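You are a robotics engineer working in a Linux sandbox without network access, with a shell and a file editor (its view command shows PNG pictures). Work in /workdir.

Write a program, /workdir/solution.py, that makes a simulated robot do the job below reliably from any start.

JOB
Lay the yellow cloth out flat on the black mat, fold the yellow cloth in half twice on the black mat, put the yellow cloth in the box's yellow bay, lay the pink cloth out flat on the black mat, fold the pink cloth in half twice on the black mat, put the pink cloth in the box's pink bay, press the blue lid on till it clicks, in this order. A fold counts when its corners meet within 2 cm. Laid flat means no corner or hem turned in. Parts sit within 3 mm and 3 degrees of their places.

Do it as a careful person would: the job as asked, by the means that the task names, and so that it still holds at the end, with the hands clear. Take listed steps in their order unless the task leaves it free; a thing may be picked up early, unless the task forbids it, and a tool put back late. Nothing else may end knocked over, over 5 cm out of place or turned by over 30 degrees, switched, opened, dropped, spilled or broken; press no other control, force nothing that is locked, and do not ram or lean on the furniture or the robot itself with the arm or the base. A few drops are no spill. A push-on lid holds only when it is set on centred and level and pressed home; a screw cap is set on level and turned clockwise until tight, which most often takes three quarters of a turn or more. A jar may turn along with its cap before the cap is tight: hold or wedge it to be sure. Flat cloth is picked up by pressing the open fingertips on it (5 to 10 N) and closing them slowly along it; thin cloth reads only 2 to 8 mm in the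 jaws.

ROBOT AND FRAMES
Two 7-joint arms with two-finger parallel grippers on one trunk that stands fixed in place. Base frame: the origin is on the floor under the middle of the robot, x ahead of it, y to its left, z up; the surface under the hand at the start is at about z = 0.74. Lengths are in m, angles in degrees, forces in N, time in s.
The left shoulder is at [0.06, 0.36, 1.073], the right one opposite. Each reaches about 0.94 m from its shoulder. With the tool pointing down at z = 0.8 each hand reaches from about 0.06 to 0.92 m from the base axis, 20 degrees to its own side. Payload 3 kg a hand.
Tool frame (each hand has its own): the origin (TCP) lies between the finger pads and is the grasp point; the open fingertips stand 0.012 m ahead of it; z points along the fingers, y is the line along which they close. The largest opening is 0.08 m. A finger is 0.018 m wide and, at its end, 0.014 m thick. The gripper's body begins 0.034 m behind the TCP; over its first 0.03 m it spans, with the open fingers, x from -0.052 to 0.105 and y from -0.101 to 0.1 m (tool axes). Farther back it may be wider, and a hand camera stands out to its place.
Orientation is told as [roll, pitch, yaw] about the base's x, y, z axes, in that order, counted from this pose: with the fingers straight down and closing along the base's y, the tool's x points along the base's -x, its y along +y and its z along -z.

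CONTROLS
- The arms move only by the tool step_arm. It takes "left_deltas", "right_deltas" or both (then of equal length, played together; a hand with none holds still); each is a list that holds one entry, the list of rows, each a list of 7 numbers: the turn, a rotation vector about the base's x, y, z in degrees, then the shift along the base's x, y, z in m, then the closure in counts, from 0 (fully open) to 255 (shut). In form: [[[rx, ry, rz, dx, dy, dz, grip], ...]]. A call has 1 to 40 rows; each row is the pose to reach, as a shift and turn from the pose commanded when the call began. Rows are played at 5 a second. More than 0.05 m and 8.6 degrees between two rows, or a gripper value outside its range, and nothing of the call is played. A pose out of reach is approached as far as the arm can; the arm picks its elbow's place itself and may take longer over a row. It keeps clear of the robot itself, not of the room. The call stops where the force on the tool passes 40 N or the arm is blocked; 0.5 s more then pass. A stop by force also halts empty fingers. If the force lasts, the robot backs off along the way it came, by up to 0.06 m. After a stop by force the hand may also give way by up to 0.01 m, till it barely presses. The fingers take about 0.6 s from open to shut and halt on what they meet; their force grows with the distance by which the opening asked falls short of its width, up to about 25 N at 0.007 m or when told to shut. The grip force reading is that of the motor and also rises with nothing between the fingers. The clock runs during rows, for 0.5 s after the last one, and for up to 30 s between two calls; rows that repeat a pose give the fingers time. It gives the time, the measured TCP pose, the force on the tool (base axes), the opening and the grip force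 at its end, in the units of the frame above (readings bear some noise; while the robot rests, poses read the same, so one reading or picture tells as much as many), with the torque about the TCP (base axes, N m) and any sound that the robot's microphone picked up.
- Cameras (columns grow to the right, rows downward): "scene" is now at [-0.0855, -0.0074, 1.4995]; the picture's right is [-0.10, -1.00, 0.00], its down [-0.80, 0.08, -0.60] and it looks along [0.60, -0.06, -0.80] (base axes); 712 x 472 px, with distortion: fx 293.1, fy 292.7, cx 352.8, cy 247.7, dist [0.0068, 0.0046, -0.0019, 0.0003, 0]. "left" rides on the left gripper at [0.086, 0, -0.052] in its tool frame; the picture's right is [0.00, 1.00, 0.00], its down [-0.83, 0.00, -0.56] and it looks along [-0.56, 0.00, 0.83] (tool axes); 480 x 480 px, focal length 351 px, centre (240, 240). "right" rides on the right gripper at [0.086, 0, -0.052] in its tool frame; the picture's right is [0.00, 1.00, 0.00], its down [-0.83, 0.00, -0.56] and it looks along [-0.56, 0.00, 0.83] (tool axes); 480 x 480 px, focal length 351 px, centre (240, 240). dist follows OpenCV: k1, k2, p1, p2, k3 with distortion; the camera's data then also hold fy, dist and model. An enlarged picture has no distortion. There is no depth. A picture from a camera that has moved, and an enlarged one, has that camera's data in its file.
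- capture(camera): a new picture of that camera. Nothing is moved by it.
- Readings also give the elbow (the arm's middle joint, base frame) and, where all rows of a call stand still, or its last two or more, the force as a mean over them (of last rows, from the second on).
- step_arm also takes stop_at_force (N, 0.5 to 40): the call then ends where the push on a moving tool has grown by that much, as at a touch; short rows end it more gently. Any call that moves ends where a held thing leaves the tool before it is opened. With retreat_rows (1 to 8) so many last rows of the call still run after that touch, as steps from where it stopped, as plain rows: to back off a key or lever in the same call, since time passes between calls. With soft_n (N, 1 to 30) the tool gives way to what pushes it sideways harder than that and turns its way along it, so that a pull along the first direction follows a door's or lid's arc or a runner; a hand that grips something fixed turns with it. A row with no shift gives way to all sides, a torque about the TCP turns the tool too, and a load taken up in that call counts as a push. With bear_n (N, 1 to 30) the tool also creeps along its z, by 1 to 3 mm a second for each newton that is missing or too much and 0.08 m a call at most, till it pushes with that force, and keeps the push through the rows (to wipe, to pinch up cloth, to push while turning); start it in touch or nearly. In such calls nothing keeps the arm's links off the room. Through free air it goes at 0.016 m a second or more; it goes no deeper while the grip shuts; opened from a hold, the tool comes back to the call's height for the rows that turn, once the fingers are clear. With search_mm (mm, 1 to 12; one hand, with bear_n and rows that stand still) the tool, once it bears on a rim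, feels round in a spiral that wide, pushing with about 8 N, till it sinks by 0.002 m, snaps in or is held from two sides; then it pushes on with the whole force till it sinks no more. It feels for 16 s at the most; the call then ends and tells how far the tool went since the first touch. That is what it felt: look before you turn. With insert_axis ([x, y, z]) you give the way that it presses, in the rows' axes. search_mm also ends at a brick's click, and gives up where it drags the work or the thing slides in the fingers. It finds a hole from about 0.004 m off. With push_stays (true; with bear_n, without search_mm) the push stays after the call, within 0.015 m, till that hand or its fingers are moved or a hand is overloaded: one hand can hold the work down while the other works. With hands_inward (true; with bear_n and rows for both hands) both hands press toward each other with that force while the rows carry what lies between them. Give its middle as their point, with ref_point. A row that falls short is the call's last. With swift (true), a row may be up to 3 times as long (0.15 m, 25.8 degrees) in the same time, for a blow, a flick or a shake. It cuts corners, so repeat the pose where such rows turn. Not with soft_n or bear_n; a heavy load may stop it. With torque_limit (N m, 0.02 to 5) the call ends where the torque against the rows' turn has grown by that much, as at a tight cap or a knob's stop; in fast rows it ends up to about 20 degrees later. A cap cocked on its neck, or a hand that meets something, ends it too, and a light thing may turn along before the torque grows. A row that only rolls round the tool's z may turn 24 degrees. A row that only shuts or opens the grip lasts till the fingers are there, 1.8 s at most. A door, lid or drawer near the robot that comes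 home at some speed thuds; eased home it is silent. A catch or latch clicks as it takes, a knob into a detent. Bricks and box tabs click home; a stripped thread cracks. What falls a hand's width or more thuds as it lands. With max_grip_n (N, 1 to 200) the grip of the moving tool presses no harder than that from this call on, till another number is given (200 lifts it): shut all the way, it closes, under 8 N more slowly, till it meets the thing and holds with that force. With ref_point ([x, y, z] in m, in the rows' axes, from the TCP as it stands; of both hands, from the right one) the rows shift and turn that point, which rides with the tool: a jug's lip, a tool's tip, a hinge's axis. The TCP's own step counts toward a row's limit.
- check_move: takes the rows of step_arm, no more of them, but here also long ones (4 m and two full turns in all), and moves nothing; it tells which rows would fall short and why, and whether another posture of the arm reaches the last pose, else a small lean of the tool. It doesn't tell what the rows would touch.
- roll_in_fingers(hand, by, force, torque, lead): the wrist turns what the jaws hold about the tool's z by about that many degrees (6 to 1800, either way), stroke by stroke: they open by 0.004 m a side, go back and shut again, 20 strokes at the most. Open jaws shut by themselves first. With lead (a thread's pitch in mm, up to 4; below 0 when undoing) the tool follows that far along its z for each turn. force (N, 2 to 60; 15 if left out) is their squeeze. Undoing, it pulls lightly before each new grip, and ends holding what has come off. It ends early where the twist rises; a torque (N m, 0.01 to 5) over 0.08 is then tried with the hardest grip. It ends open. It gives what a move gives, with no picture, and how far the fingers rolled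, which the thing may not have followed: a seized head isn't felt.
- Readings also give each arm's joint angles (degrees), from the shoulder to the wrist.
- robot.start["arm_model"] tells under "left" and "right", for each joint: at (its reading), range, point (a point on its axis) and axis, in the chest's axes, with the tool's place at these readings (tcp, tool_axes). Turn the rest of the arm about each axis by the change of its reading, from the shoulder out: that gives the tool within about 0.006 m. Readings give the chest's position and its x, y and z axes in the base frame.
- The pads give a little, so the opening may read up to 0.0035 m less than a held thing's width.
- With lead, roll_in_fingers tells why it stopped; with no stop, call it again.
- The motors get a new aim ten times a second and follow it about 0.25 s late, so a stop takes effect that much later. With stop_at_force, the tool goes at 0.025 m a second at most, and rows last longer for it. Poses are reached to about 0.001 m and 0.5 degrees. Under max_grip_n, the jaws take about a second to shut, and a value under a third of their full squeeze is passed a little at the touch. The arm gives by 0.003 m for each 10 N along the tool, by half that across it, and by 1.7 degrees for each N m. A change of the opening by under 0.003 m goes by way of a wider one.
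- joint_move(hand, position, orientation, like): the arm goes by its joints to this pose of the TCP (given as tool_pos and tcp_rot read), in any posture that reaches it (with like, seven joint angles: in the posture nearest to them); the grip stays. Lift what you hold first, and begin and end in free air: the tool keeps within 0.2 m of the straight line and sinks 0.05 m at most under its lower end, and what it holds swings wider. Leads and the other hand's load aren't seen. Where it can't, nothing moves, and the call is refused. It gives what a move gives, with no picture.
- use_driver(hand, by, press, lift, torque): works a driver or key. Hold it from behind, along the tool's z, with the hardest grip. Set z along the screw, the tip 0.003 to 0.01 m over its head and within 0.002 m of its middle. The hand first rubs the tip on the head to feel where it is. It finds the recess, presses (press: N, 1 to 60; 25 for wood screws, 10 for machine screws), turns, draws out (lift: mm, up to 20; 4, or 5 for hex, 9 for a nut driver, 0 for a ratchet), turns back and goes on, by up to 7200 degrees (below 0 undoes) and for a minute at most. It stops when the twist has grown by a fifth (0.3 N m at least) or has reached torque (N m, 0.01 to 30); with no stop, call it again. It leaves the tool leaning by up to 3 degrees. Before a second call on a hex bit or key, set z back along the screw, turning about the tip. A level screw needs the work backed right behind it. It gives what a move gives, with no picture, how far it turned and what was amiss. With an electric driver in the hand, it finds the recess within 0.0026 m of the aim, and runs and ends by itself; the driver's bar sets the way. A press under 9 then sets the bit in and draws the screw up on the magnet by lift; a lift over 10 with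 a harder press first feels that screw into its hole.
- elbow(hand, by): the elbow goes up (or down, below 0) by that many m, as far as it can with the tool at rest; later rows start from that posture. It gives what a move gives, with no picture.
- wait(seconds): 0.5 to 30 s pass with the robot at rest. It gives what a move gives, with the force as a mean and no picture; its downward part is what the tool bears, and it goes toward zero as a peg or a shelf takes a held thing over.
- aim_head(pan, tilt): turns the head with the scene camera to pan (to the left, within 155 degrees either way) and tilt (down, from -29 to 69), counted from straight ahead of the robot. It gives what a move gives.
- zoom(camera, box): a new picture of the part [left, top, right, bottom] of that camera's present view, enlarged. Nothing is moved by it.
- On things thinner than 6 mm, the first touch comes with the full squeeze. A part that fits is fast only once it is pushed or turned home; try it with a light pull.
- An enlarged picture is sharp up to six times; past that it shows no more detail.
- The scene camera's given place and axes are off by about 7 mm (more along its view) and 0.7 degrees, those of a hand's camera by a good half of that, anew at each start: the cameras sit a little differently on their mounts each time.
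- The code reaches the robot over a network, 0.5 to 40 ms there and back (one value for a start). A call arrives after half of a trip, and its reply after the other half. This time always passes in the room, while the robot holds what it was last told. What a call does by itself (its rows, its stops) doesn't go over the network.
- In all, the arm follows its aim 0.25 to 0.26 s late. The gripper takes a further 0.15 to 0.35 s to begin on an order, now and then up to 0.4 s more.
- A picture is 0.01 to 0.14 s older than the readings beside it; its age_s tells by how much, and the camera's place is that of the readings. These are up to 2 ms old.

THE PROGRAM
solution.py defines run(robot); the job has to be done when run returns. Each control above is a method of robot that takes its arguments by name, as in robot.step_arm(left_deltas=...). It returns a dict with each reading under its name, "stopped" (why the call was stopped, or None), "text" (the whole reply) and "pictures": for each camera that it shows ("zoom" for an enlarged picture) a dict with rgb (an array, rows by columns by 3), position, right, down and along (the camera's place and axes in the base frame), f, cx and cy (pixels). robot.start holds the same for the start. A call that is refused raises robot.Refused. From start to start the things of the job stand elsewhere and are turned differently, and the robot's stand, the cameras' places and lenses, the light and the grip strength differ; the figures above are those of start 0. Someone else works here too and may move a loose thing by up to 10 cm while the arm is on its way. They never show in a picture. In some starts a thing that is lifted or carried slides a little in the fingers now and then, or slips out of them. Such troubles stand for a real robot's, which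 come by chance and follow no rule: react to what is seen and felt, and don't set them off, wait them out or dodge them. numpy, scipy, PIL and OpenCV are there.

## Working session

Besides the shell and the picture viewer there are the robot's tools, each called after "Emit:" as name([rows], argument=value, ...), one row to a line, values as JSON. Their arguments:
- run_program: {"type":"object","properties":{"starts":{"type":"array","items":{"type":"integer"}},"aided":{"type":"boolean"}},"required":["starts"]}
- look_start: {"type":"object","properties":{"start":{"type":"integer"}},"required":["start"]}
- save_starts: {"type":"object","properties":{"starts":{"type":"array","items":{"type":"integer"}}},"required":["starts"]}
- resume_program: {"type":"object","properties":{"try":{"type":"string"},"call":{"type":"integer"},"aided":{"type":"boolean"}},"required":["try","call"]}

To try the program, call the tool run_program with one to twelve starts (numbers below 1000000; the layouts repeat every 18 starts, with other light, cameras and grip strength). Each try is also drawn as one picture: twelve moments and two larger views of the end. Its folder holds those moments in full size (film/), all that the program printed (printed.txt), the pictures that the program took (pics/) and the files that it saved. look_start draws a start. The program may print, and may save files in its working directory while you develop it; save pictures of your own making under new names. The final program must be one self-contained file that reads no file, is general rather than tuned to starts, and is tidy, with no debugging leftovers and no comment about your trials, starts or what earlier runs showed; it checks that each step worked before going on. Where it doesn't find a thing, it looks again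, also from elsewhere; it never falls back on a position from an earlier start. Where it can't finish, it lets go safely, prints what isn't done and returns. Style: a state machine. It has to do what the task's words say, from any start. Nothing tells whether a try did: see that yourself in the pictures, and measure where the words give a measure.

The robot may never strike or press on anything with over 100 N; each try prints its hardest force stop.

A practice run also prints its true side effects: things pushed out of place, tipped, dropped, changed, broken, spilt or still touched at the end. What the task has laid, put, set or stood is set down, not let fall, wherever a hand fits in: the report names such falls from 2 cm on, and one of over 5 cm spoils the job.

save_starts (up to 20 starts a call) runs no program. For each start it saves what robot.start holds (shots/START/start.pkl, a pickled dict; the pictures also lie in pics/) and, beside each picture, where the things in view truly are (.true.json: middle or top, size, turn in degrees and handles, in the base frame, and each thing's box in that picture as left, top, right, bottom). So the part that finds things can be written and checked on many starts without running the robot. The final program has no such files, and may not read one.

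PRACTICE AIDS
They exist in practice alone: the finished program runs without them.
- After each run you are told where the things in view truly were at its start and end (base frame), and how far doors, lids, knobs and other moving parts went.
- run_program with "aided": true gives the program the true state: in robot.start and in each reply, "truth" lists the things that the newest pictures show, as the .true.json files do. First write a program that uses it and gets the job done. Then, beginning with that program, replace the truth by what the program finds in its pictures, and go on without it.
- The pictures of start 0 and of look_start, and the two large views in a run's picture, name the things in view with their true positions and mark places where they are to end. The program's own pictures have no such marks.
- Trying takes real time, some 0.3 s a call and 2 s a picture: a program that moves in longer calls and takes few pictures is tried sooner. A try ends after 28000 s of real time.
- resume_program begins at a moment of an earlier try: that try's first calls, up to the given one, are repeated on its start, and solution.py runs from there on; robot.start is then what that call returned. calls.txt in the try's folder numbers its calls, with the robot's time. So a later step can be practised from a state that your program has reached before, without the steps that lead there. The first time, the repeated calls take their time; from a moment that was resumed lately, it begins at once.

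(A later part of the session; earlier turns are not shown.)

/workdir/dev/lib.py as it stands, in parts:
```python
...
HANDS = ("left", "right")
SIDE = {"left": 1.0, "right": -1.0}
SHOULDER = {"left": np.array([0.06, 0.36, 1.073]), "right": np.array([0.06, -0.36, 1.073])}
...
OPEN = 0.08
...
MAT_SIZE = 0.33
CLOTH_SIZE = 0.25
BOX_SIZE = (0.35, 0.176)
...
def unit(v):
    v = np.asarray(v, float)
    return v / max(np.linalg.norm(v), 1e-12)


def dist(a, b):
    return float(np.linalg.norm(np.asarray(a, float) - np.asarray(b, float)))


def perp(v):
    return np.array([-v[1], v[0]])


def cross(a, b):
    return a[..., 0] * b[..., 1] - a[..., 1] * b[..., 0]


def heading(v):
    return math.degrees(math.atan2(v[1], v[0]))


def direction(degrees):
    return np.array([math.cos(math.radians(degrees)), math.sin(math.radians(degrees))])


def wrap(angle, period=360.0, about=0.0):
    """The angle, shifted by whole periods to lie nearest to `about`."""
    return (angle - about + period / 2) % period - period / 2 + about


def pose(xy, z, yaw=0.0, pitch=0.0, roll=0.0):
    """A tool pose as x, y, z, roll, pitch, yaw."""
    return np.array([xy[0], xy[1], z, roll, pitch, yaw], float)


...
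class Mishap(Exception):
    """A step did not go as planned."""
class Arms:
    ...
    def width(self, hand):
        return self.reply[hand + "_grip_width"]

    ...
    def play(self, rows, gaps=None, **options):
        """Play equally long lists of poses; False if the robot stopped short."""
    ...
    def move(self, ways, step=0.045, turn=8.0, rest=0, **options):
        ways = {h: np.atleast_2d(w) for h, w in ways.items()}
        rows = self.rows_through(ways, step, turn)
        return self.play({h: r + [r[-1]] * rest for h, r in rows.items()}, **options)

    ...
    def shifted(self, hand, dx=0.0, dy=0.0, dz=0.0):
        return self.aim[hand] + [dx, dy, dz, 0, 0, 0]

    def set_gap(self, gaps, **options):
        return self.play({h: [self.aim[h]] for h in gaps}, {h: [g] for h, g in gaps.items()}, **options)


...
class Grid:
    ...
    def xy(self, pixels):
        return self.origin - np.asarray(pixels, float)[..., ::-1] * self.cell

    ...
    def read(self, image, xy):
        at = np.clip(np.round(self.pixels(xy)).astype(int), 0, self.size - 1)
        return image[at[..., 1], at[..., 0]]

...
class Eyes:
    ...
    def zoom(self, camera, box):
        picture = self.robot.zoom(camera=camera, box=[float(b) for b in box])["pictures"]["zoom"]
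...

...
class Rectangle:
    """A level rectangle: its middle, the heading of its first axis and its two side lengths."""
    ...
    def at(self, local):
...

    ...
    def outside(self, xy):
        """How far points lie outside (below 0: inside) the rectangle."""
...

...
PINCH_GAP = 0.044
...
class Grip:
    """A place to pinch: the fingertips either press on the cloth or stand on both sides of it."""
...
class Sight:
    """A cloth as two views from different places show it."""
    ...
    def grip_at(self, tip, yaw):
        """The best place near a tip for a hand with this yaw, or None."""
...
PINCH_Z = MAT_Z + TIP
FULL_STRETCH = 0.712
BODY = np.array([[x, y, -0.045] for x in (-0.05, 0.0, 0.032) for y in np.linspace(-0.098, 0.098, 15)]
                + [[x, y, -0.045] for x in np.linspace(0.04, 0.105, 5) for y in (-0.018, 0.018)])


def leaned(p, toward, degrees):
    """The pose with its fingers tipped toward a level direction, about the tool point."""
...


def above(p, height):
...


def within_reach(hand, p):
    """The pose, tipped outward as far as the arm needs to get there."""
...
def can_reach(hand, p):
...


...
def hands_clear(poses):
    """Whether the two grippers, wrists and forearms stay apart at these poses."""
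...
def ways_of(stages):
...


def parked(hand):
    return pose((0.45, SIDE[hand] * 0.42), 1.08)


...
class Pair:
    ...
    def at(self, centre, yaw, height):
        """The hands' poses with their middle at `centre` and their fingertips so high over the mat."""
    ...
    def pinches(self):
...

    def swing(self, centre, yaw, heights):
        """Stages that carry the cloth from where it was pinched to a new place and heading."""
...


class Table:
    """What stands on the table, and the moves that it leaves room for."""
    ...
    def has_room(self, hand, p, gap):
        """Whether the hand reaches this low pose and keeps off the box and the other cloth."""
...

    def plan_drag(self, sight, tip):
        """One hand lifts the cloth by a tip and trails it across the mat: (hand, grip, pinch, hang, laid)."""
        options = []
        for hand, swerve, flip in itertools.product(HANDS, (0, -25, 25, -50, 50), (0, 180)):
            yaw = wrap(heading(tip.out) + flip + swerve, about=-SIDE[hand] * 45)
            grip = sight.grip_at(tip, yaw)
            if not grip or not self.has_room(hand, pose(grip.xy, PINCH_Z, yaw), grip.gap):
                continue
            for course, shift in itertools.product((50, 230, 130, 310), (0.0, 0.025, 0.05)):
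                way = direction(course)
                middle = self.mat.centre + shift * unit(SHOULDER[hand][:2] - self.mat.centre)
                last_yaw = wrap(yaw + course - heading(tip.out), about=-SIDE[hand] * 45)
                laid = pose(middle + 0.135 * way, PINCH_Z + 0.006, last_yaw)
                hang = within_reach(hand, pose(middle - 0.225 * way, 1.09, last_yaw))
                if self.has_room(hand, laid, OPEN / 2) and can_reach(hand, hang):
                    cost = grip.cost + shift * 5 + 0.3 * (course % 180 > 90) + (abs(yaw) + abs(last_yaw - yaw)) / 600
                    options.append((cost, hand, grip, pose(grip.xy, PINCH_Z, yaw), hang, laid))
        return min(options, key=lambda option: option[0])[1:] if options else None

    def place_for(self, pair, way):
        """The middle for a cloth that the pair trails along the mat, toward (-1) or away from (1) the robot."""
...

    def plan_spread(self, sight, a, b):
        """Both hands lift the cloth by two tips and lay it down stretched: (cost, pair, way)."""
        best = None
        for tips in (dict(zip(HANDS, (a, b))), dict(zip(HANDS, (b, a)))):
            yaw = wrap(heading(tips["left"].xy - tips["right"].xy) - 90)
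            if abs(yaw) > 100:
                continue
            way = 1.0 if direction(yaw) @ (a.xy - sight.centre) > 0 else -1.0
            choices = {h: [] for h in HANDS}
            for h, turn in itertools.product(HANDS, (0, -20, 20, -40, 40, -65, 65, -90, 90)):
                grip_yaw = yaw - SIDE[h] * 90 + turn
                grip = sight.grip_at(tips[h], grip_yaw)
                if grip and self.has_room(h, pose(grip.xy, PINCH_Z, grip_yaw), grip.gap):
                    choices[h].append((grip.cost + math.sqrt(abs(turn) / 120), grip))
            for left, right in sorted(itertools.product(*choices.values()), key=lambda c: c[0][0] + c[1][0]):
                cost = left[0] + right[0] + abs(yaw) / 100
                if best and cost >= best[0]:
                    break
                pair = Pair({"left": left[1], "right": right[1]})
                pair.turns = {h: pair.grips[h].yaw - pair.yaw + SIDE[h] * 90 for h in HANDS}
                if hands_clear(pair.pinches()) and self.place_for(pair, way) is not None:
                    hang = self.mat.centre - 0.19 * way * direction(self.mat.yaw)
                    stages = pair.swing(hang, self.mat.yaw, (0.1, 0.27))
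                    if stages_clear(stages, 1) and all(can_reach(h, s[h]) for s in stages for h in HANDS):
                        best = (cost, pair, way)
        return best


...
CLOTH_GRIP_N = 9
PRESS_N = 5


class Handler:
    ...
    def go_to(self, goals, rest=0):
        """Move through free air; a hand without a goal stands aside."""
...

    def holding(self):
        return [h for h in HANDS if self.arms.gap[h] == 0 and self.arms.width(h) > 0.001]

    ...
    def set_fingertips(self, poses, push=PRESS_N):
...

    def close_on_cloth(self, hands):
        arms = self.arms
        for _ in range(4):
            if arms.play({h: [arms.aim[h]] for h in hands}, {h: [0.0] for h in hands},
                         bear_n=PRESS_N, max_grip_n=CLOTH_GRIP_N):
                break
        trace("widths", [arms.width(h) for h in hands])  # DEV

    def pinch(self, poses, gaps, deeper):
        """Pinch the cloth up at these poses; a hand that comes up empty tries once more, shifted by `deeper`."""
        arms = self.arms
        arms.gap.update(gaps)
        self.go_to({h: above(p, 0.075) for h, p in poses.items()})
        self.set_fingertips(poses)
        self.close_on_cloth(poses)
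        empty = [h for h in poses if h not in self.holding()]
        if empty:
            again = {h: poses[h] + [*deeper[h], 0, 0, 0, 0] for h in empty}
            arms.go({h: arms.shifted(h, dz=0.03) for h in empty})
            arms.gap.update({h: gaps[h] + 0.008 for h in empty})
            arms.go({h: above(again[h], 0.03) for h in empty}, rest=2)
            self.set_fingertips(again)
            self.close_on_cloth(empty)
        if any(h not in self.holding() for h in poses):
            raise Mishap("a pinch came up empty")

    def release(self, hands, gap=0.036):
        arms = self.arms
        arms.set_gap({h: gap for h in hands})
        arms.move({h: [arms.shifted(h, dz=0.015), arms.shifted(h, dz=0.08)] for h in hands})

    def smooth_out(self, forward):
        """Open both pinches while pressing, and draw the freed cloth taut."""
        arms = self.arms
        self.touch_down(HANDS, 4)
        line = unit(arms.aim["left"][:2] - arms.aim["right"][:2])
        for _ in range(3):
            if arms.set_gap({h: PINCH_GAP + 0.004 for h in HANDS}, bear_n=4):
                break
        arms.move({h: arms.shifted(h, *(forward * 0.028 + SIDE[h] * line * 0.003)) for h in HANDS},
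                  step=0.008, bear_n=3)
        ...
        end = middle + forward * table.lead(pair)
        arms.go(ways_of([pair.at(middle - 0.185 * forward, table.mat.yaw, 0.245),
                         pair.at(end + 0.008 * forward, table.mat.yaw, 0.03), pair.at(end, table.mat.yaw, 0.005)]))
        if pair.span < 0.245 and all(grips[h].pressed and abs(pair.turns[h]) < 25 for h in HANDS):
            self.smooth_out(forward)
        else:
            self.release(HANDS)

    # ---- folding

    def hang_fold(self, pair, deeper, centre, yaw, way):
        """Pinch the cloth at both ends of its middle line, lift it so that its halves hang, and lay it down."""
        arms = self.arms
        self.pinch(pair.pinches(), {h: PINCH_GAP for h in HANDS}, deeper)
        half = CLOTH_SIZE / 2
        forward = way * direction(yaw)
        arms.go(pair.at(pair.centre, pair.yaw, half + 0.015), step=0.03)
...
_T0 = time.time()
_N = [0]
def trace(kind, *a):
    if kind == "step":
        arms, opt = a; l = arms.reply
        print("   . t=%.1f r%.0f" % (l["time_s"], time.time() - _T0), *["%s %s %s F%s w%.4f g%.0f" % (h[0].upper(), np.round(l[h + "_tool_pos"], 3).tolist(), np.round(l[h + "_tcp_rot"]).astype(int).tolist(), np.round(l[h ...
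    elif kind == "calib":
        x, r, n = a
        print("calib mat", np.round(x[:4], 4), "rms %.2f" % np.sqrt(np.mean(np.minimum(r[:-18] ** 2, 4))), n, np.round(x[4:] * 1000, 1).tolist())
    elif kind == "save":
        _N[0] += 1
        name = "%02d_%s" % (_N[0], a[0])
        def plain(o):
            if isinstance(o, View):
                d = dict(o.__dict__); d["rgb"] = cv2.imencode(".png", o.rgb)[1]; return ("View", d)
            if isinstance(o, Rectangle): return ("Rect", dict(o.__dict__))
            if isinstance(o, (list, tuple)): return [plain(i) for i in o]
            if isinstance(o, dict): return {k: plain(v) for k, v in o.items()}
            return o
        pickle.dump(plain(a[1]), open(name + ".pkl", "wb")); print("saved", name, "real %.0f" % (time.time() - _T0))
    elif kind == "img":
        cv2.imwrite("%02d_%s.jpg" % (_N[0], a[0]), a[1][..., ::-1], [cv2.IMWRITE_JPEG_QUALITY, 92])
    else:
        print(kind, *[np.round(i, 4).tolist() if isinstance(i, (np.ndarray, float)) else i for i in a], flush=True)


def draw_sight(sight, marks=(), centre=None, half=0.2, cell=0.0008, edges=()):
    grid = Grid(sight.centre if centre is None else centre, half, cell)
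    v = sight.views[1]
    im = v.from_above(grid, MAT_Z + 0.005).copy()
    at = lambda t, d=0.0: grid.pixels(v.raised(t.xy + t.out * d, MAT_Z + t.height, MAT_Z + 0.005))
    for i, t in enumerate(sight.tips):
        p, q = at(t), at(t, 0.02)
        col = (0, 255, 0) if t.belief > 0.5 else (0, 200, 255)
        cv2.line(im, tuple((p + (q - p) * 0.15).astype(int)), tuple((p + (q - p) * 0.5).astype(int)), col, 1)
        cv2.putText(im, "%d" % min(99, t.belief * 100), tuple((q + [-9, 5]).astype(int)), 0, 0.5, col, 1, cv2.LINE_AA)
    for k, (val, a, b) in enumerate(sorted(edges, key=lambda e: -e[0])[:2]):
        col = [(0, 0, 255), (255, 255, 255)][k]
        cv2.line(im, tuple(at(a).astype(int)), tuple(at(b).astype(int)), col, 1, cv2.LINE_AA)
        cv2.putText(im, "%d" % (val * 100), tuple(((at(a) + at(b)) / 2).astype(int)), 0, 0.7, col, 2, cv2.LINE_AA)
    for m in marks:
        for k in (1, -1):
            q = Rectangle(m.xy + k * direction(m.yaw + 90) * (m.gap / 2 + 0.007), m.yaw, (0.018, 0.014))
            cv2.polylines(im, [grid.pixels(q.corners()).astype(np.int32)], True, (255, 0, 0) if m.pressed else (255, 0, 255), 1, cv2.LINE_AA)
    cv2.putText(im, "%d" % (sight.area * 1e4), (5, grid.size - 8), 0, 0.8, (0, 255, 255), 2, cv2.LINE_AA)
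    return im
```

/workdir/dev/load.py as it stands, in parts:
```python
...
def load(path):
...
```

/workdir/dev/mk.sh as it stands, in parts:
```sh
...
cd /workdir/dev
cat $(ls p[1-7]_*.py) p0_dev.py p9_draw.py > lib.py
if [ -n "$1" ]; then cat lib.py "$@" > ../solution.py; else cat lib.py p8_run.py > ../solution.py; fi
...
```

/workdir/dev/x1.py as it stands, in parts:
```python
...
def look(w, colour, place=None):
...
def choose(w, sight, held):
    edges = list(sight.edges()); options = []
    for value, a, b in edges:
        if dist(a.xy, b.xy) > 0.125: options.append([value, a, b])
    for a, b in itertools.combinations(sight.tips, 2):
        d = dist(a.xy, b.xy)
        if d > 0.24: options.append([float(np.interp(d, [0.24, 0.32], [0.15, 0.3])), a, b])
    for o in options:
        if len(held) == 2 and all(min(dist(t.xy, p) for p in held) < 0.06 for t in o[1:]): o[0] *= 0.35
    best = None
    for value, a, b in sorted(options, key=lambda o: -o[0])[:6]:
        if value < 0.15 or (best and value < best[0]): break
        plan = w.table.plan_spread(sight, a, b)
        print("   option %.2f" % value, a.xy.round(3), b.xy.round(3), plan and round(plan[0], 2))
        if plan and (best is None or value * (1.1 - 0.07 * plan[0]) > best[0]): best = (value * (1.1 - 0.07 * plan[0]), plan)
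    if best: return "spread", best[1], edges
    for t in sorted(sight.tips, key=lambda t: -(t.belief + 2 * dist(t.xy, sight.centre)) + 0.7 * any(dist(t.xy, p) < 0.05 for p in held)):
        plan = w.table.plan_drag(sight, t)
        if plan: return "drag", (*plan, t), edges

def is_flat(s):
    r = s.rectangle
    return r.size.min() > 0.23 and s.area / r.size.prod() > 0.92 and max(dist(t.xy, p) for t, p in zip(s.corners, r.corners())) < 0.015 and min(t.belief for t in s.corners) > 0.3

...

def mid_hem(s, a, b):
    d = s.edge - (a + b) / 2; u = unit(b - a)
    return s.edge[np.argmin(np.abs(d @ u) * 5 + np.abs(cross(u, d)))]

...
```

View /workdir/dev/m.png

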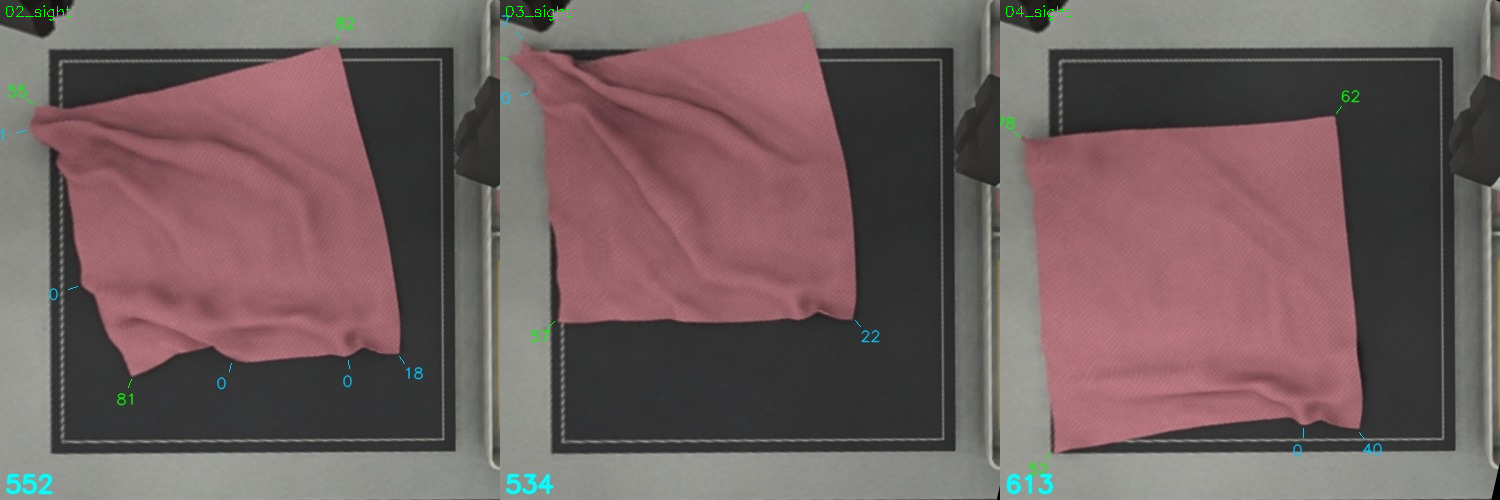

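```bash
cd /workdir/dev; python3 - <<'E'
s=open('p4_plan.py').read()
s=s.replace("return pose((0.45, SIDE[hand] * 0.42), 1.08)","return pose((0.45, SIDE[hand] * 0.48), 1.08)")
a=s.index("    def plan_drag(");b=s.index("    def plan_spread(")
s=s[:a]+'''    def plan_trail(self, hand, yaw, out):
        """Where one hand, which holds a tip that points `out`, trails the cloth across the mat: (cost, hang, laid)."""
        options = []
        for course, shift in itertools.product((50, 230, 130, 310), (0.0, 0.025, 0.05)):
            way = direction(course)
            middle = self.mat.centre + shift * unit(SHOULDER[hand][:2] - self.mat.centre)
            last_yaw = wrap(yaw + course - heading(out), about=-SIDE[hand] * 45)
            laid = pose(middle + 0.135 * way, PINCH_Z + 0.006, last_yaw)
            hang = within_reach(hand, pose(middle - 0.225 * way, 1.09, last_yaw))
            if (self.has_room(hand, laid, OPEN / 2) and can_reach(hand, hang)
                    and all(SIDE[hand] * p[1] > -OWN_SIDE for p in (hang, laid))):
                options.append((shift * 5 + 0.3 * (course % 180 > 90) + abs(last_yaw - yaw) / 600, hang, laid))
        return min(options, key=lambda option: option[0], default=None)

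    def plan_drag(self, sight, tip):
        """The hand and the grip with which to lift the cloth by a tip."""
        options = []
        for hand, swerve, flip in itertools.product(HANDS, (0, -25, 25, -50, 50), (0, 180)):
            yaw = wrap(heading(tip.out) + flip + swerve, about=-SIDE[hand] * 45)
            grip = SIDE[hand] * tip.xy[1] > -OWN_SIDE and sight.grip_at(tip, yaw)
            if grip and self.has_room(hand, pose(grip.xy, PINCH_Z, yaw), grip.gap):
                trail = self.plan_trail(hand, yaw, tip.out)
                if trail:
                    options.append((grip.cost + trail[0] + abs(yaw) / 600, hand, grip))
        return min(options, key=lambda option: option[0])[1:] if options else None

    def landing_for(self, pair, way):
        """Where the pair ends when it trails the cloth along the mat, toward (-1) or away from (1) the robot."""
        left = max(pair.span - 0.24, 0.0) / 2
        for lead in np.arange(0.12 if pair.span < 0.25 else 0.05, 0.03, -0.015):
            end = self.mat.at([way * lead, left])
            if all(self.has_room(h, p, PINCH_GAP) for h, p in
                   pair.at(end + way * direction(self.mat.yaw) * 0.012, self.mat.yaw, 0.0).items()):
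                return end
        return None

    def plan_slide(self, sight, a, b):
        """Both hands press on the corners a and b and draw the cloth along: (first poses, last poses), or None."""
        along = unit(b.xy - a.xy)
        forward = -perp(along)
        spots = [a.xy + 0.013 * (along - forward), b.xy - 0.013 * (along + forward)]
        course = wrap(self.mat.yaw, 90, heading(forward))
        middle = (spots[0] + spots[1]) / 2
        ahead, aside = direction(course), direction(course + 90)
        room = CLOTH_SIZE / 2 + 0.005 - (middle - self.mat.centre) @ ahead
        for length in np.arange(np.clip(room, 0.03, 0.1), 0.015, -0.01):
            drift = np.clip((self.mat.centre - middle) @ aside, -length / 3, length / 3)
            turn = np.clip(course - heading(forward), -length * 200, length * 200)
            reach = direction(heading(along) + turn) * (dist(*spots) / 2 + 0.003)
            ends = [middle + ahead * length + aside * drift + sense * reach for sense in (-1, 1)]
            for order in ((0, 1), (1, 0)):
                yaw = wrap(heading(spots[order[0]] - spots[order[1]]) - 90)
                first = {h: pose(spots[k], PINCH_Z, yaw - SIDE[h] * 90) for h, k in zip(HANDS, order)}
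                last = {h: pose(ends[k], PINCH_Z, yaw + turn - SIDE[h] * 90) for h, k in zip(HANDS, order)}
                if abs(yaw) < 100 and all(hands_clear(poses) and all(self.has_room(h, poses[h], 0.0) for h in HANDS)
                                          for poses in (first, last)):
                    return first, last
        return None

'''+s[b:]
s=s.replace("""                if hands_clear(pair.pinches()) and self.place_for(pair, way) is not None:
                    hang = self.mat.centre - 0.19 * way * direction(self.mat.yaw)
""","""                end = self.landing_for(pair, way) if hands_clear(pair.pinches()) else None
                if end is not None:
                    hang = end - TRAIL * way * direction(self.mat.yaw)
""")
s=s.replace("FULL_STRETCH = 0.712\n","FULL_STRETCH = 0.712\nOWN_SIDE = 0.22\nTRAIL = 0.26\n")
open('p4_plan.py','w').write(s)

s=open('p5_hands.py').read()
a=s.index("    def close_on_cloth(");b=s.index("    # ---- folding")
s=s[:a]+'''    def close_on_cloth(self, hands):
        """Close the pressed fingertips along the cloth, and lift a little to feel what stays in them."""
        arms = self.arms
        for _ in range(4):
            if arms.play({h: [arms.aim[h]] for h in hands}, {h: [0.0] for h in hands},
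                         bear_n=PRESS_N, max_grip_n=CLOTH_GRIP_N):
                break
        trace("widths", [arms.width(h) for h in hands])  # DEV
        thick = [h for h in hands if arms.width(h) > 0.006]
        if thick:
            for h in thick: trace("own", self, h)  # DEV
            arms.play({h: [arms.aim[h]] * 5 for h in thick}, bear_n=2, max_grip_n=2 * CLOTH_GRIP_N)
            trace("widths+", [arms.width(h) for h in hands])  # DEV
        lifted = {h: arms.shifted(h, dz=0.012) for h in hands}
        arms.move(lifted, rest=2) or arms.move(lifted, rest=2)
        trace("lifted", [arms.width(h) for h in hands])  # DEV

    def pinch(self, poses, gaps, deeper):
        """Pinch the cloth up at these poses; a hand that comes up empty tries once more, shifted by `deeper`."""
        arms = self.arms
        self.set_jaws(gaps)
        self.go_to({h: above(p, 0.075) for h, p in poses.items()})
        self.set_fingertips(poses)
        self.close_on_cloth(poses)
        empty = [h for h in poses if h not in self.holding()]
        if empty:
            again = {h: poses[h] + [*deeper[h], 0, 0, 0, 0] for h in empty}
            arms.move({h: above(again[h], 0.04) for h in empty})
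            self.set_jaws({h: gaps[h] + 0.008 for h in empty})
            self.set_fingertips(again)
            self.close_on_cloth(empty)
        if any(h not in self.holding() for h in poses):
            raise Mishap("a pinch came up empty")

    def carry(self, stages, **options):
        """Move through these stages with the cloth in hand."""
        arms, hands = self.arms, list(stages[0])
        for _ in range(3):
            done = arms.move(ways_of(stages), **options)
            if any(h not in self.holding() for h in hands):
                raise Mishap("the cloth slipped from a hand")
            if done:
                return
            stages = stages[int(np.argmin([dist(s[hands[0]][:3], arms.aim[hands[0]][:3]) for s in stages])):]
        raise Mishap(arms.reply["stopped"] or "a pose was out of reach")

    def release(self, hands, gap=0.036):
        arms = self.arms
        arms.set_gap({h: gap for h in hands})
        arms.move({h: [arms.shifted(h, dz=0.015), arms.shifted(h, dz=0.08)] for h in hands})

    def put_down(self):
        """After a mishap: lay whatever cloth is still held on the mat, let go and rise."""
        arms, hands = self.arms, self.holding()
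        if hands and max(arms.aim[h][2] for h in hands) > PINCH_Z + 0.03:
            for h in set(HANDS) - set(hands):
                arms.move({h: [arms.shifted(h, dz=0.05), parked(h)]})
            middle = np.mean([arms.aim[h][:2] for h in hands], 0)
            way = unit(np.mean([SHOULDER[h][:2] for h in hands], 0) - self.table.mat.centre)
            top = 1.09 if len(hands) == 1 else 1.0
            for place, z in ((middle, top), (self.table.mat.centre - 0.18 * way, top),
                             (self.table.mat.centre + 0.13 * way, PINCH_Z + 0.008)):
                shift = place - np.mean([arms.aim[h][:2] for h in hands], 0)
                stage = {h: within_reach(h, pose(arms.aim[h][:2] + shift, z, arms.aim[h][5])) for h in hands}
                arms.move(stage) or arms.move(stage)
        arms.set_gap({h: max(arms.gap[h], 0.036) for h in HANDS})
        arms.move({h: arms.shifted(h, dz=max(0.86 - arms.aim[h][2], 0.0)) for h in HANDS})

    # ---- laying flat

    def shake(self, hands, heights):
        arms = self.arms
        arms.play({h: [arms.shifted(h, dz=dz) for dz in heights] for h in hands}, swift=True)

    def drag(self, hand, grip, tip):
        """Lift the cloth by one tip and trail it across the mat."""
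        _, hang, laid = self.table.plan_trail(hand, grip.yaw, tip.out)
        self.pinch({hand: pose(grip.xy, PINCH_Z, grip.yaw)}, {hand: grip.gap}, {hand: -0.012 * tip.out})
        lifted = within_reach(hand, pose(grip.xy * 0.8 + hang[:2] * 0.2, 1.05, grip.yaw))
        self.carry([{hand: lifted}, {hand: hang}], step=0.07, turn=16, swift=True)
        self.shake([hand], (0.07, -0.03, 0.07, -0.03, 0.07, 0, 0, 0))
        self.carry([{hand: above(laid, 0.008)}, {hand: laid}])
        self.release([hand])

    def stretch(self, pair, limit=0.31):
        """Draw the hands apart till the cloth is taut between them."""
        arms = self.arms
        line = arms.aim["left"][:3] - arms.aim["right"][:3]
        grow = unit(line) * (limit - np.linalg.norm(line)) / 2
        arms.move({h: arms.shifted(h, *(SIDE[h] * grow)) for h in HANDS}, step=0.01, stop_at_force=1.5)
        pair.span = dist(arms.aim["left"][:2], arms.aim["right"][:2]) - 0.003
        trace("span", pair.span)  # DEV
        if len(self.holding()) < 2:
            raise Mishap("the cloth slipped from a hand")

    def spread(self, pair, way, body, gentle):
        """Lift the cloth by two tips, stretch it, shake it out and trail it along the mat."""
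        table, grips, yaw = self.table, pair.grips, self.table.mat.yaw
        forward = way * direction(yaw)
        end = table.landing_for(pair, way)
        self.pinch(pair.pinches(), {h: grips[h].gap for h in HANDS},
                   {h: 0.01 * unit(body - grips[h].xy) for h in HANDS})
        pair.span -= 0.003
        self.carry(pair.swing(end - TRAIL * forward, yaw, (0.1, 0.27)))
        self.stretch(pair)
        wider = table.landing_for(pair, way)
        end = table.mat.at([0.03 * way, 0.03]) if wider is None else wider
        if not gentle:
            self.carry([pair.at(end - TRAIL * forward, yaw, 0.27)])
            self.shake(HANDS, (0.06, -0.02, 0.06, -0.02, 0.04, 0, 0))
        last = [pair.at(end + forward * ahead, yaw, height) for ahead, height in ((0.012, 0.035), (0.0, 0.008))]
        self.carry([pair.at(end - TRAIL * forward, yaw, 0.245),
                    *({h: leaned(p, forward, LANDING_LEAN) for h, p in stage.items()} for stage in last)])
        self.release(HANDS)

    def slide(self, first, last, push=3):
        """Press the shut fingertips on the cloth and draw it along the mat."""
        arms = self.arms
        self.set_jaws({h: 0.0 for h in first})
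        self.go_to({h: above(p, 0.06) for h, p in first.items()})
        self.set_fingertips(first, push)
        for _ in range(3):
            if arms.move({h: pose(p[:2], arms.aim[h][2], p[5]) for h, p in last.items()}, step=0.008, bear_n=push):
                break
        arms.move({h: [arms.shifted(h, dz=0.015), arms.shifted(h, dz=0.07)] for h in first})

'''+s[b:]
s=s.replace('''    def holding(self):''','''    def set_jaws(self, gaps):
        self.arms.set_gap(gaps, max_grip_n=CLOTH_GRIP_N if self.holding() else 200)

    def holding(self):''')
s=s.replace("PRESS_N = 5\n","PRESS_N = 5\nLANDING_LEAN = 16\n")
open('p5_hands.py','w').write(s)

s=open('p0_dev.py').read()
s=s.replace('''    elif kind == "img":''','''    elif kind == "own":
        _O[0] += 1; cv2.imwrite("o_%02d_%02d%s.jpg" % (_N[0], _O[0], a[1][0]), a[0].eyes.zoom(a[1], [130, 200, 350, 420]).rgb[..., ::-1])
    elif kind == "img":''').replace("_N = [0]","_N = [0]; _O = [0]")
open('p0_dev.py','w').write(s)

s=open('x1.py').read()
s=s.replace('''return "drag", (*plan, t), edges''','''return "drag", (*plan, t), edges''')
a=s.index("def is_flat");b=s.index("def mid_hem")
s=s[:a]+'''def flaw(s):
    """How far the outline strays from a whole square, in m."""
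    cs = [t.xy for t in s.corners]
    sides = [dist(cs[k], cs[k - 1]) for k in range(4)]
    stray = max(np.min([np.abs(cross(unit(cs[k] - cs[k - 1]), s.edge - cs[k])) for k in range(4)], 0))
    return stray, max(sides) - min(sides), min(sides), abs(dist(cs[0], cs[2]) - dist(cs[1], cs[3]))

def is_flat(w, s):
    stray, uneven, least, skew = flaw(s)
    off = w.table.mat.outside(s.edge).max()
    print("   flaw stray %.1f uneven %.1f least %.1f skew %.1f off %.1f" % tuple(1000 * np.array([stray, uneven, least, skew, off])))
    return stray < 0.007 and uneven < 0.01 and least > 0.24 and skew < 0.015 and min(t.belief for t in s.corners) > 0.3 and off < -0.004

def choose_slide(w, s):
    best = None
    for value, a, b in s.edges():
        if value > 0.4 and dist(a.xy, b.xy) > 0.22:
            plan = w.table.plan_slide(s, a, b)
            if plan:
                mid = lambda poses: (poses["left"][:2] + poses["right"][:2]) / 2
                forward = -perp(unit(b.xy - a.xy))
                depth = np.ptp(s.edge @ forward)
                score = value + 8 * dist(mid(plan[0]), mid(plan[1])) + 10 * (CLOTH_SIZE - s.area / dist(a.xy, b.xy)) - abs(plan[0]["left"][5] + 90) / 200
                print("   option slide", round(value, 2), round(score, 2))
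                if best is None or score > best[0]: best = (score, plan)
    return best and best[1]

def flatten(w, colour, place, cycles=10):
    held = []; slides = 0; before = 0
    for it in range(cycles):
        s = look(w, colour, place); place = None
        if s.area > 0.05 and is_flat(w, s):
            trace("img", "sight", draw_sight(s)); print("FLAT", it); return s
        plan = s.area > 0.047 and (slides == 0 or (slides < 3 and (s.area > before + 0.001 or s.area > 0.061))) and choose_slide(w, s)
        before = s.area
        try:
            if plan:
                print("CYCLE", it, "slide"); slides += 1; held = []
                trace("img", "sight", draw_sight(s, [Grip(p[:2], p[5]) for poses in plan for p in poses.values()], gap=0.0))
                w.slide(*plan); continue
            slides = 0
            kind, plan, edges = choose(w, s, held); print("CYCLE", it, kind)
            trace("img", "sight", draw_sight(s, [plan[1]] if kind == "drag" else list(plan[1].grips.values()), edges=edges))
            if kind == "drag":
                w.drag(*plan); held = [w.arms.aim[plan[0]][:2]]
            else:
                w.spread(plan[1], plan[2], s.centre, s.area > 0.048); held = [w.arms.aim[h][:2] for h in HANDS]
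        except Mishap as e:
            print("MISHAP", str(e)[:80]); w.put_down(); held = []
    s = look(w, colour); trace("img", "sight", draw_sight(s))

'''+s[b:]
open('x1.py','w').write(s)
s=open('p9_draw.py').read()
s=s.replace("edges=()):","edges=(), gap=None):").replace("(m.gap / 2 + 0.007)","((m.gap if gap is None else gap) / 2 + 0.007)")
open('p9_draw.py','w').write(s)
E
sed -i 's/^CLOTH_SIZE = 0.25$/CLOTH_SIZE = 0.255/' p1_core.py
./mk.sh x1.py e20.py; python3 - <<'E'
import sys; sys.path.insert(0,'/workdir/dev')
from load import *
from lib import *
import glob
exec(open('x1.py').read())
class W: pass
for f in sorted(glob.glob('../runs/024_start1/0[1-9]*.pkl')):
    d=load(f); s=Sight(d['views'],d['colour'])
    w=W(); w.table=Table(d['mat'], Rectangle(d['mat'].centre+[0.01,-0.275],0,BOX_SIZE))
    print(f[-20:], s.area)
    if s.area>0.047: is_flat(w,s); p=choose_slide(w,s); print(p and {h:(p[0][h].round(3),p[1][h].round(3)) for h in HANDS})
    else: print(choose(w,s,[])[0])
E
```

```text
_start1/01_sight.pkl 0.017468249999999998
   option 0.18 [0.621 0.362] [0.775 0.342] None
   option 0.16 [0.82  0.479] [0.635 0.423] None
drag
_start1/02_sight.pkl 0.0240715
   option 0.71 [ 0.566 -0.023] [0.646 0.182] 2.04
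spread
_start1/03_sight.pkl 0.023156
   option 0.45 [ 0.566 -0.023] [0.644 0.18 ] 2.24
spread
_start1/04_sight.pkl 0.030771
   option 0.57 [0.611 0.188] [0.451 0.084] None
   option 0.46 [0.451 0.084] [ 0.528 -0.073] 1.46
spread
_start1/05_sight.pkl 0.05270075
   flaw stray 22.6 uneven 55.2 least 195.9 skew 16.6 off -26.3
   option slide 0.47 0.9
   option slide 0.5 1.21
{'left': (array([   0.641,    0.155,    0.754,    0.   ,    0.   , -100.229]), array([  0.676,   0.178,   0.754,   0.   ,   0.   , -89.687])), 'right': (array([ 6.0400e-01, -5.0000e-02,  7.5400e-01,  0.0000e+00,  0.0000e+00,
        7.9771e+01]), array([ 6.7700e-01, -3.6000e-02,  7.5400e-01,  0.0000e+00,  0.0000e+00,
        9.0313e+01]))}
_start1/06_sight.pkl 0.05830125
   flaw stray 14.9 uneven 32.8 least 220.6 skew 26.7 off -31.2
   option slide 0.48 0.98
   option slide 0.87 1.26
{'left': (array([  0.44 ,   0.182,   0.754,   0.   ,   0.   , -90.992]), array([  0.408,   0.181,   0.754,   0.   ,   0.   , -89.687])), 'right': (array([ 4.3700e-01, -3.5000e-02,  7.5400e-01,  0.0000e+00,  0.0000e+00,
        8.9008e+01]), array([ 4.0900e-01, -4.2000e-02,  7.5400e-01,  0.0000e+00,  0.0000e+00,
        9.0313e+01]))}
_start1/07_sight.pkl 0.056882749999999996
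   flaw stray 24.5 uneven 25.6 least 225.7 skew 2.7 off -26.0
   option slide 0.83 1.36
   option slide 0.51 1.02
{'left': (array([  0.666,   0.183,   0.754,   0.   ,   0.   , -90.147]), array([  0.695,   0.187,   0.754,   0.   ,   0.   , -89.687])), 'right': (array([ 6.6500e-01, -4.2000e-02,  7.5400e-01,  0.0000e+00,  0.0000e+00,
        8.9853e+01]), array([ 6.9600e-01, -4.4000e-02,  7.5400e-01,  0.0000e+00,  0.0000e+00,
        9.0313e+01]))}
_start1/08_sight.pkl 0.058723
   flaw stray 6.5 uneven 44.8 least 207.5 skew 29.9 off -33.0
   option slide 0.86 1.33
{'left': (array([  0.436,   0.188,   0.754,   0.   ,   0.   , -90.192]), array([  0.405,   0.186,   0.754,   0.   ,   0.   , -89.687])), 'right': (array([ 4.3500e-01, -3.8000e-02,  7.5400e-01,  0.0000e+00,  0.0000e+00,
        8.9808e+01]), array([ 4.0600e-01, -4.6000e-02,  7.5400e-01,  0.0000e+00,  0.0000e+00,
        9.0313e+01]))}
_start1/09_sight.pkl 0.061966999999999994
   flaw stray 14.4 uneven 9.7 least 243.8 skew 4.6 off -28.0
   option slide 0.88 1.22
   option slide 0.66 0.96
{'left': (array([  0.65 ,   0.192,   0.754,   0.   ,   0.   , -86.452]), array([  0.686,   0.188,   0.754,   0.   ,   0.   , -89.687])), 'right': (array([ 6.6400e-01, -3.5000e-02,  7.5400e-01,  0.0000e+00,  0.0000e+00,
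        9.3548e+01]), array([ 6.8800e-01, -4.6000e-02,  7.5400e-01,  0.0000e+00,  0.0000e+00,
        9.0313e+01]))}
```

Emit:
run_program(starts=[0,1,2,3])

```text
start 0: the program ran to its end; ended at 272 s after 231 calls; force stops 6, the hardest at 40 N; side effects: none; picture: runs/027_start0/film.png
truly, at the start (base frame, m): yellow cloth middle [0.38, 0.386, 0.761]; black mat top [0.445, 0.02, 0.742], turned -90.0 degrees; box's yellow bay top [0.367, -0.255, 0.744], turned -90.0 degrees; pink cloth middle [0.594, 0.35, 0.757]; box's pink bay top [0.542, -0.255, 0.744], turned -90.0 degrees; blue lid middle [0.491, -0.479, 0.757], turned -87.0 degrees; grey wipe box middle [0.455, -0.255, 0.76], turned -90.0 degrees; folded work t-shirt middle [0.475, 0.678, 0.769], turned -89.0 degrees; folded work t-shirt middle [0.471, 0.668, 0.749], turned -91.0 degrees
truly, at the end (base frame, m): yellow cloth middle [0.454, 0.018, 0.744]; black mat top [0.445, 0.02, 0.742], turned -90.0 degrees; box's yellow bay top [0.367, -0.255, 0.744], turned -90.0 degrees; pink cloth middle [0.594, 0.35, 0.757]; box's pink bay top [0.542, -0.255, 0.744], turned -90.0 degrees; blue lid middle [0.491, -0.479, 0.757], turned -87.0 degrees; grey wipe box middle [0.455, -0.255, 0.76], turned -90.0 degrees
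                                                                                                                                                                                                                                                                                                                                                                                                                                                                                                                                                                                                                                                                                                                                                                                                                                                                                                                                                                                                                                                                                                                                                                                                                                                                                                                                                                                                                                                                                                                                                                                                                                                                                                                                                                                                                                                                                                                                                                                                                                                                                                                                                                                                                                                                                                                                                                                                                                                                                                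                                                                                                  .

start 1: the program ran to its end; ended at 178 s after 164 calls; force stops 2, the hardest at 40 N; side effects: none; picture: runs/027_start1/film.png
truly, at the start (base frame, m): yellow cloth middle [0.449, 0.402, 0.761]; black mat top [0.545, 0.07, 0.742], turned -90.0 degrees; box's yellow bay top [0.467, -0.205, 0.744], turned -90.0 degrees; pink cloth middle [0.72, 0.404, 0.755]; box's pink bay top [0.642, -0.205, 0.744], turned -90.0 degrees; blue lid middle [0.555, -0.412, 0.757], turned -93.0 degrees; grey wipe box middle [0.555, -0.205, 0.76], turned -90.0 degrees; folded work t-shirt middle [0.575, 0.728, 0.769], turned -89.0 degrees; folded work t-shirt middle [0.571, 0.718, 0.749], turned -91.0 degrees
truly, at the end (base frame, m): yellow cloth middle [0.449, 0.402, 0.761]; black mat top [0.545, 0.07, 0.742], turned -90.0 degrees; box's yellow bay top [0.467, -0.205, 0.744], turned -90.0 degrees; pink cloth middle [0.545, 0.072, 0.745]; box's pink bay top [0.642, -0.205, 0.744], turned -90.0 degrees; blue lid middle [0.555, -0.412, 0.757], turned -93.0 degrees; grey wipe box middle [0.555, -0.205, 0.76], turned -90.0 degrees
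                                                                                                                                                                                                                                                                                                                                                                                                                                                                                                                                                                                                                                                                                                                                                                                                                                                                                                                                                                                                                                                                                                                                                                                                                                                                                                                                                                                                                                                                                                                                                                                                                                                                                                                                                                                                                                                                                                                                                                                                                                                                                                                                                                                                                                                                                                                                                                                                                                                                                                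                                                                                                  .

start 2: the program ran to its end; ended at 149 s after 141 calls; force stops 1, the hardest at 40 N; side effects: none; picture: runs/027_start2/film.png
truly, at the start (base frame, m): yellow cloth middle [0.376, 0.338, 0.764]; black mat top [0.495, 0.02, 0.742], turned -90.0 degrees; box's yellow bay top [0.417, -0.255, 0.744], turned -90.0 degrees; pink cloth middle [0.701, 0.33, 0.76]; box's pink bay top [0.592, -0.255, 0.744], turned -90.0 degrees; blue lid middle [0.597, -0.468, 0.757], turned -94.0 degrees; grey wipe box middle [0.505, -0.255, 0.76], turned -90.0 degrees
truly, at the end (base frame, m): yellow cloth middle [0.376, 0.338, 0.764]; black mat top [0.495, 0.02, 0.742], turned -90.0 degrees; box's yellow bay top [0.417, -0.255, 0.744], turned -90.0 degrees; pink cloth middle [0.496, 0.021, 0.745]; box's pink bay top [0.592, -0.255, 0.744], turned -90.0 degrees; blue lid middle [0.597, -0.468, 0.757], turned -94.0 degrees; grey wipe box middle [0.505, -0.255, 0.76], turned -90.0 degrees
                                                                                                                                                                                                                                                                                                                                                                                                                                                                                                                                                                                                                                                                                                                                                                                                                                                                                                                                                                                                                                                                                                                                                                                                                                                                                                                    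                                                                                                                                                                                                                                                                                                                                                                                                                                                                                                                                                                                                                                                                                                                                                                                                                                                                                                                                                                                                                                                                                                                                                                                                                                                                              .

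start 3: the program ran to its end; ended at 210 s after 186 calls; force stops 0; side effects: none; picture: runs/027_start3/film.png
truly, at the start (base frame, m): yellow cloth middle [0.513, 0.248, 0.76]; black mat top [0.595, -0.03, 0.742], turned -90.0 degrees; box's yellow bay top [0.517, -0.305, 0.744], turned -90.0 degrees; pink cloth middle [0.773, 0.309, 0.759]; box's pink bay top [0.692, -0.305, 0.744], turned -90.0 degrees; blue lid middle [0.615, -0.546, 0.757], turned -101.0 degrees; grey wipe box middle [0.605, -0.305, 0.76], turned -90.0 degrees; folded work t-shirt middle [0.625, 0.628, 0.769], turned -89.0 degrees; folded work t-shirt middle [0.621, 0.618, 0.749], turned -91.0 degrees
truly, at the end (base frame, m): yellow cloth middle [0.513, 0.248, 0.76]; black mat top [0.595, -0.03, 0.742], turned -90.0 degrees; box's yellow bay top [0.517, -0.305, 0.744], turned -90.0 degrees; pink cloth middle [0.595, -0.031, 0.745]; box's pink bay top [0.692, -0.305, 0.744], turned -90.0 degrees; blue lid middle [0.615, -0.546, 0.757], turned -101.0 degrees; grey wipe box middle [0.605, -0.305, 0.76], turned -90.0 degrees
                                                                                                                                                                                                                                                                                                                                                                                                                                                                                                                                                                                                                                                                                                                                                                                                                                                                                                                                                                                                                                                                                                                                                                                                                                                                                         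                                                                                                                                                                                                                                                                                                                                                                                                                                                                                                                                                                                                                                                                                                                                                                                                                                                                                                                                                                                                                                                                                                                                                                                                                                                                                                         .
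```

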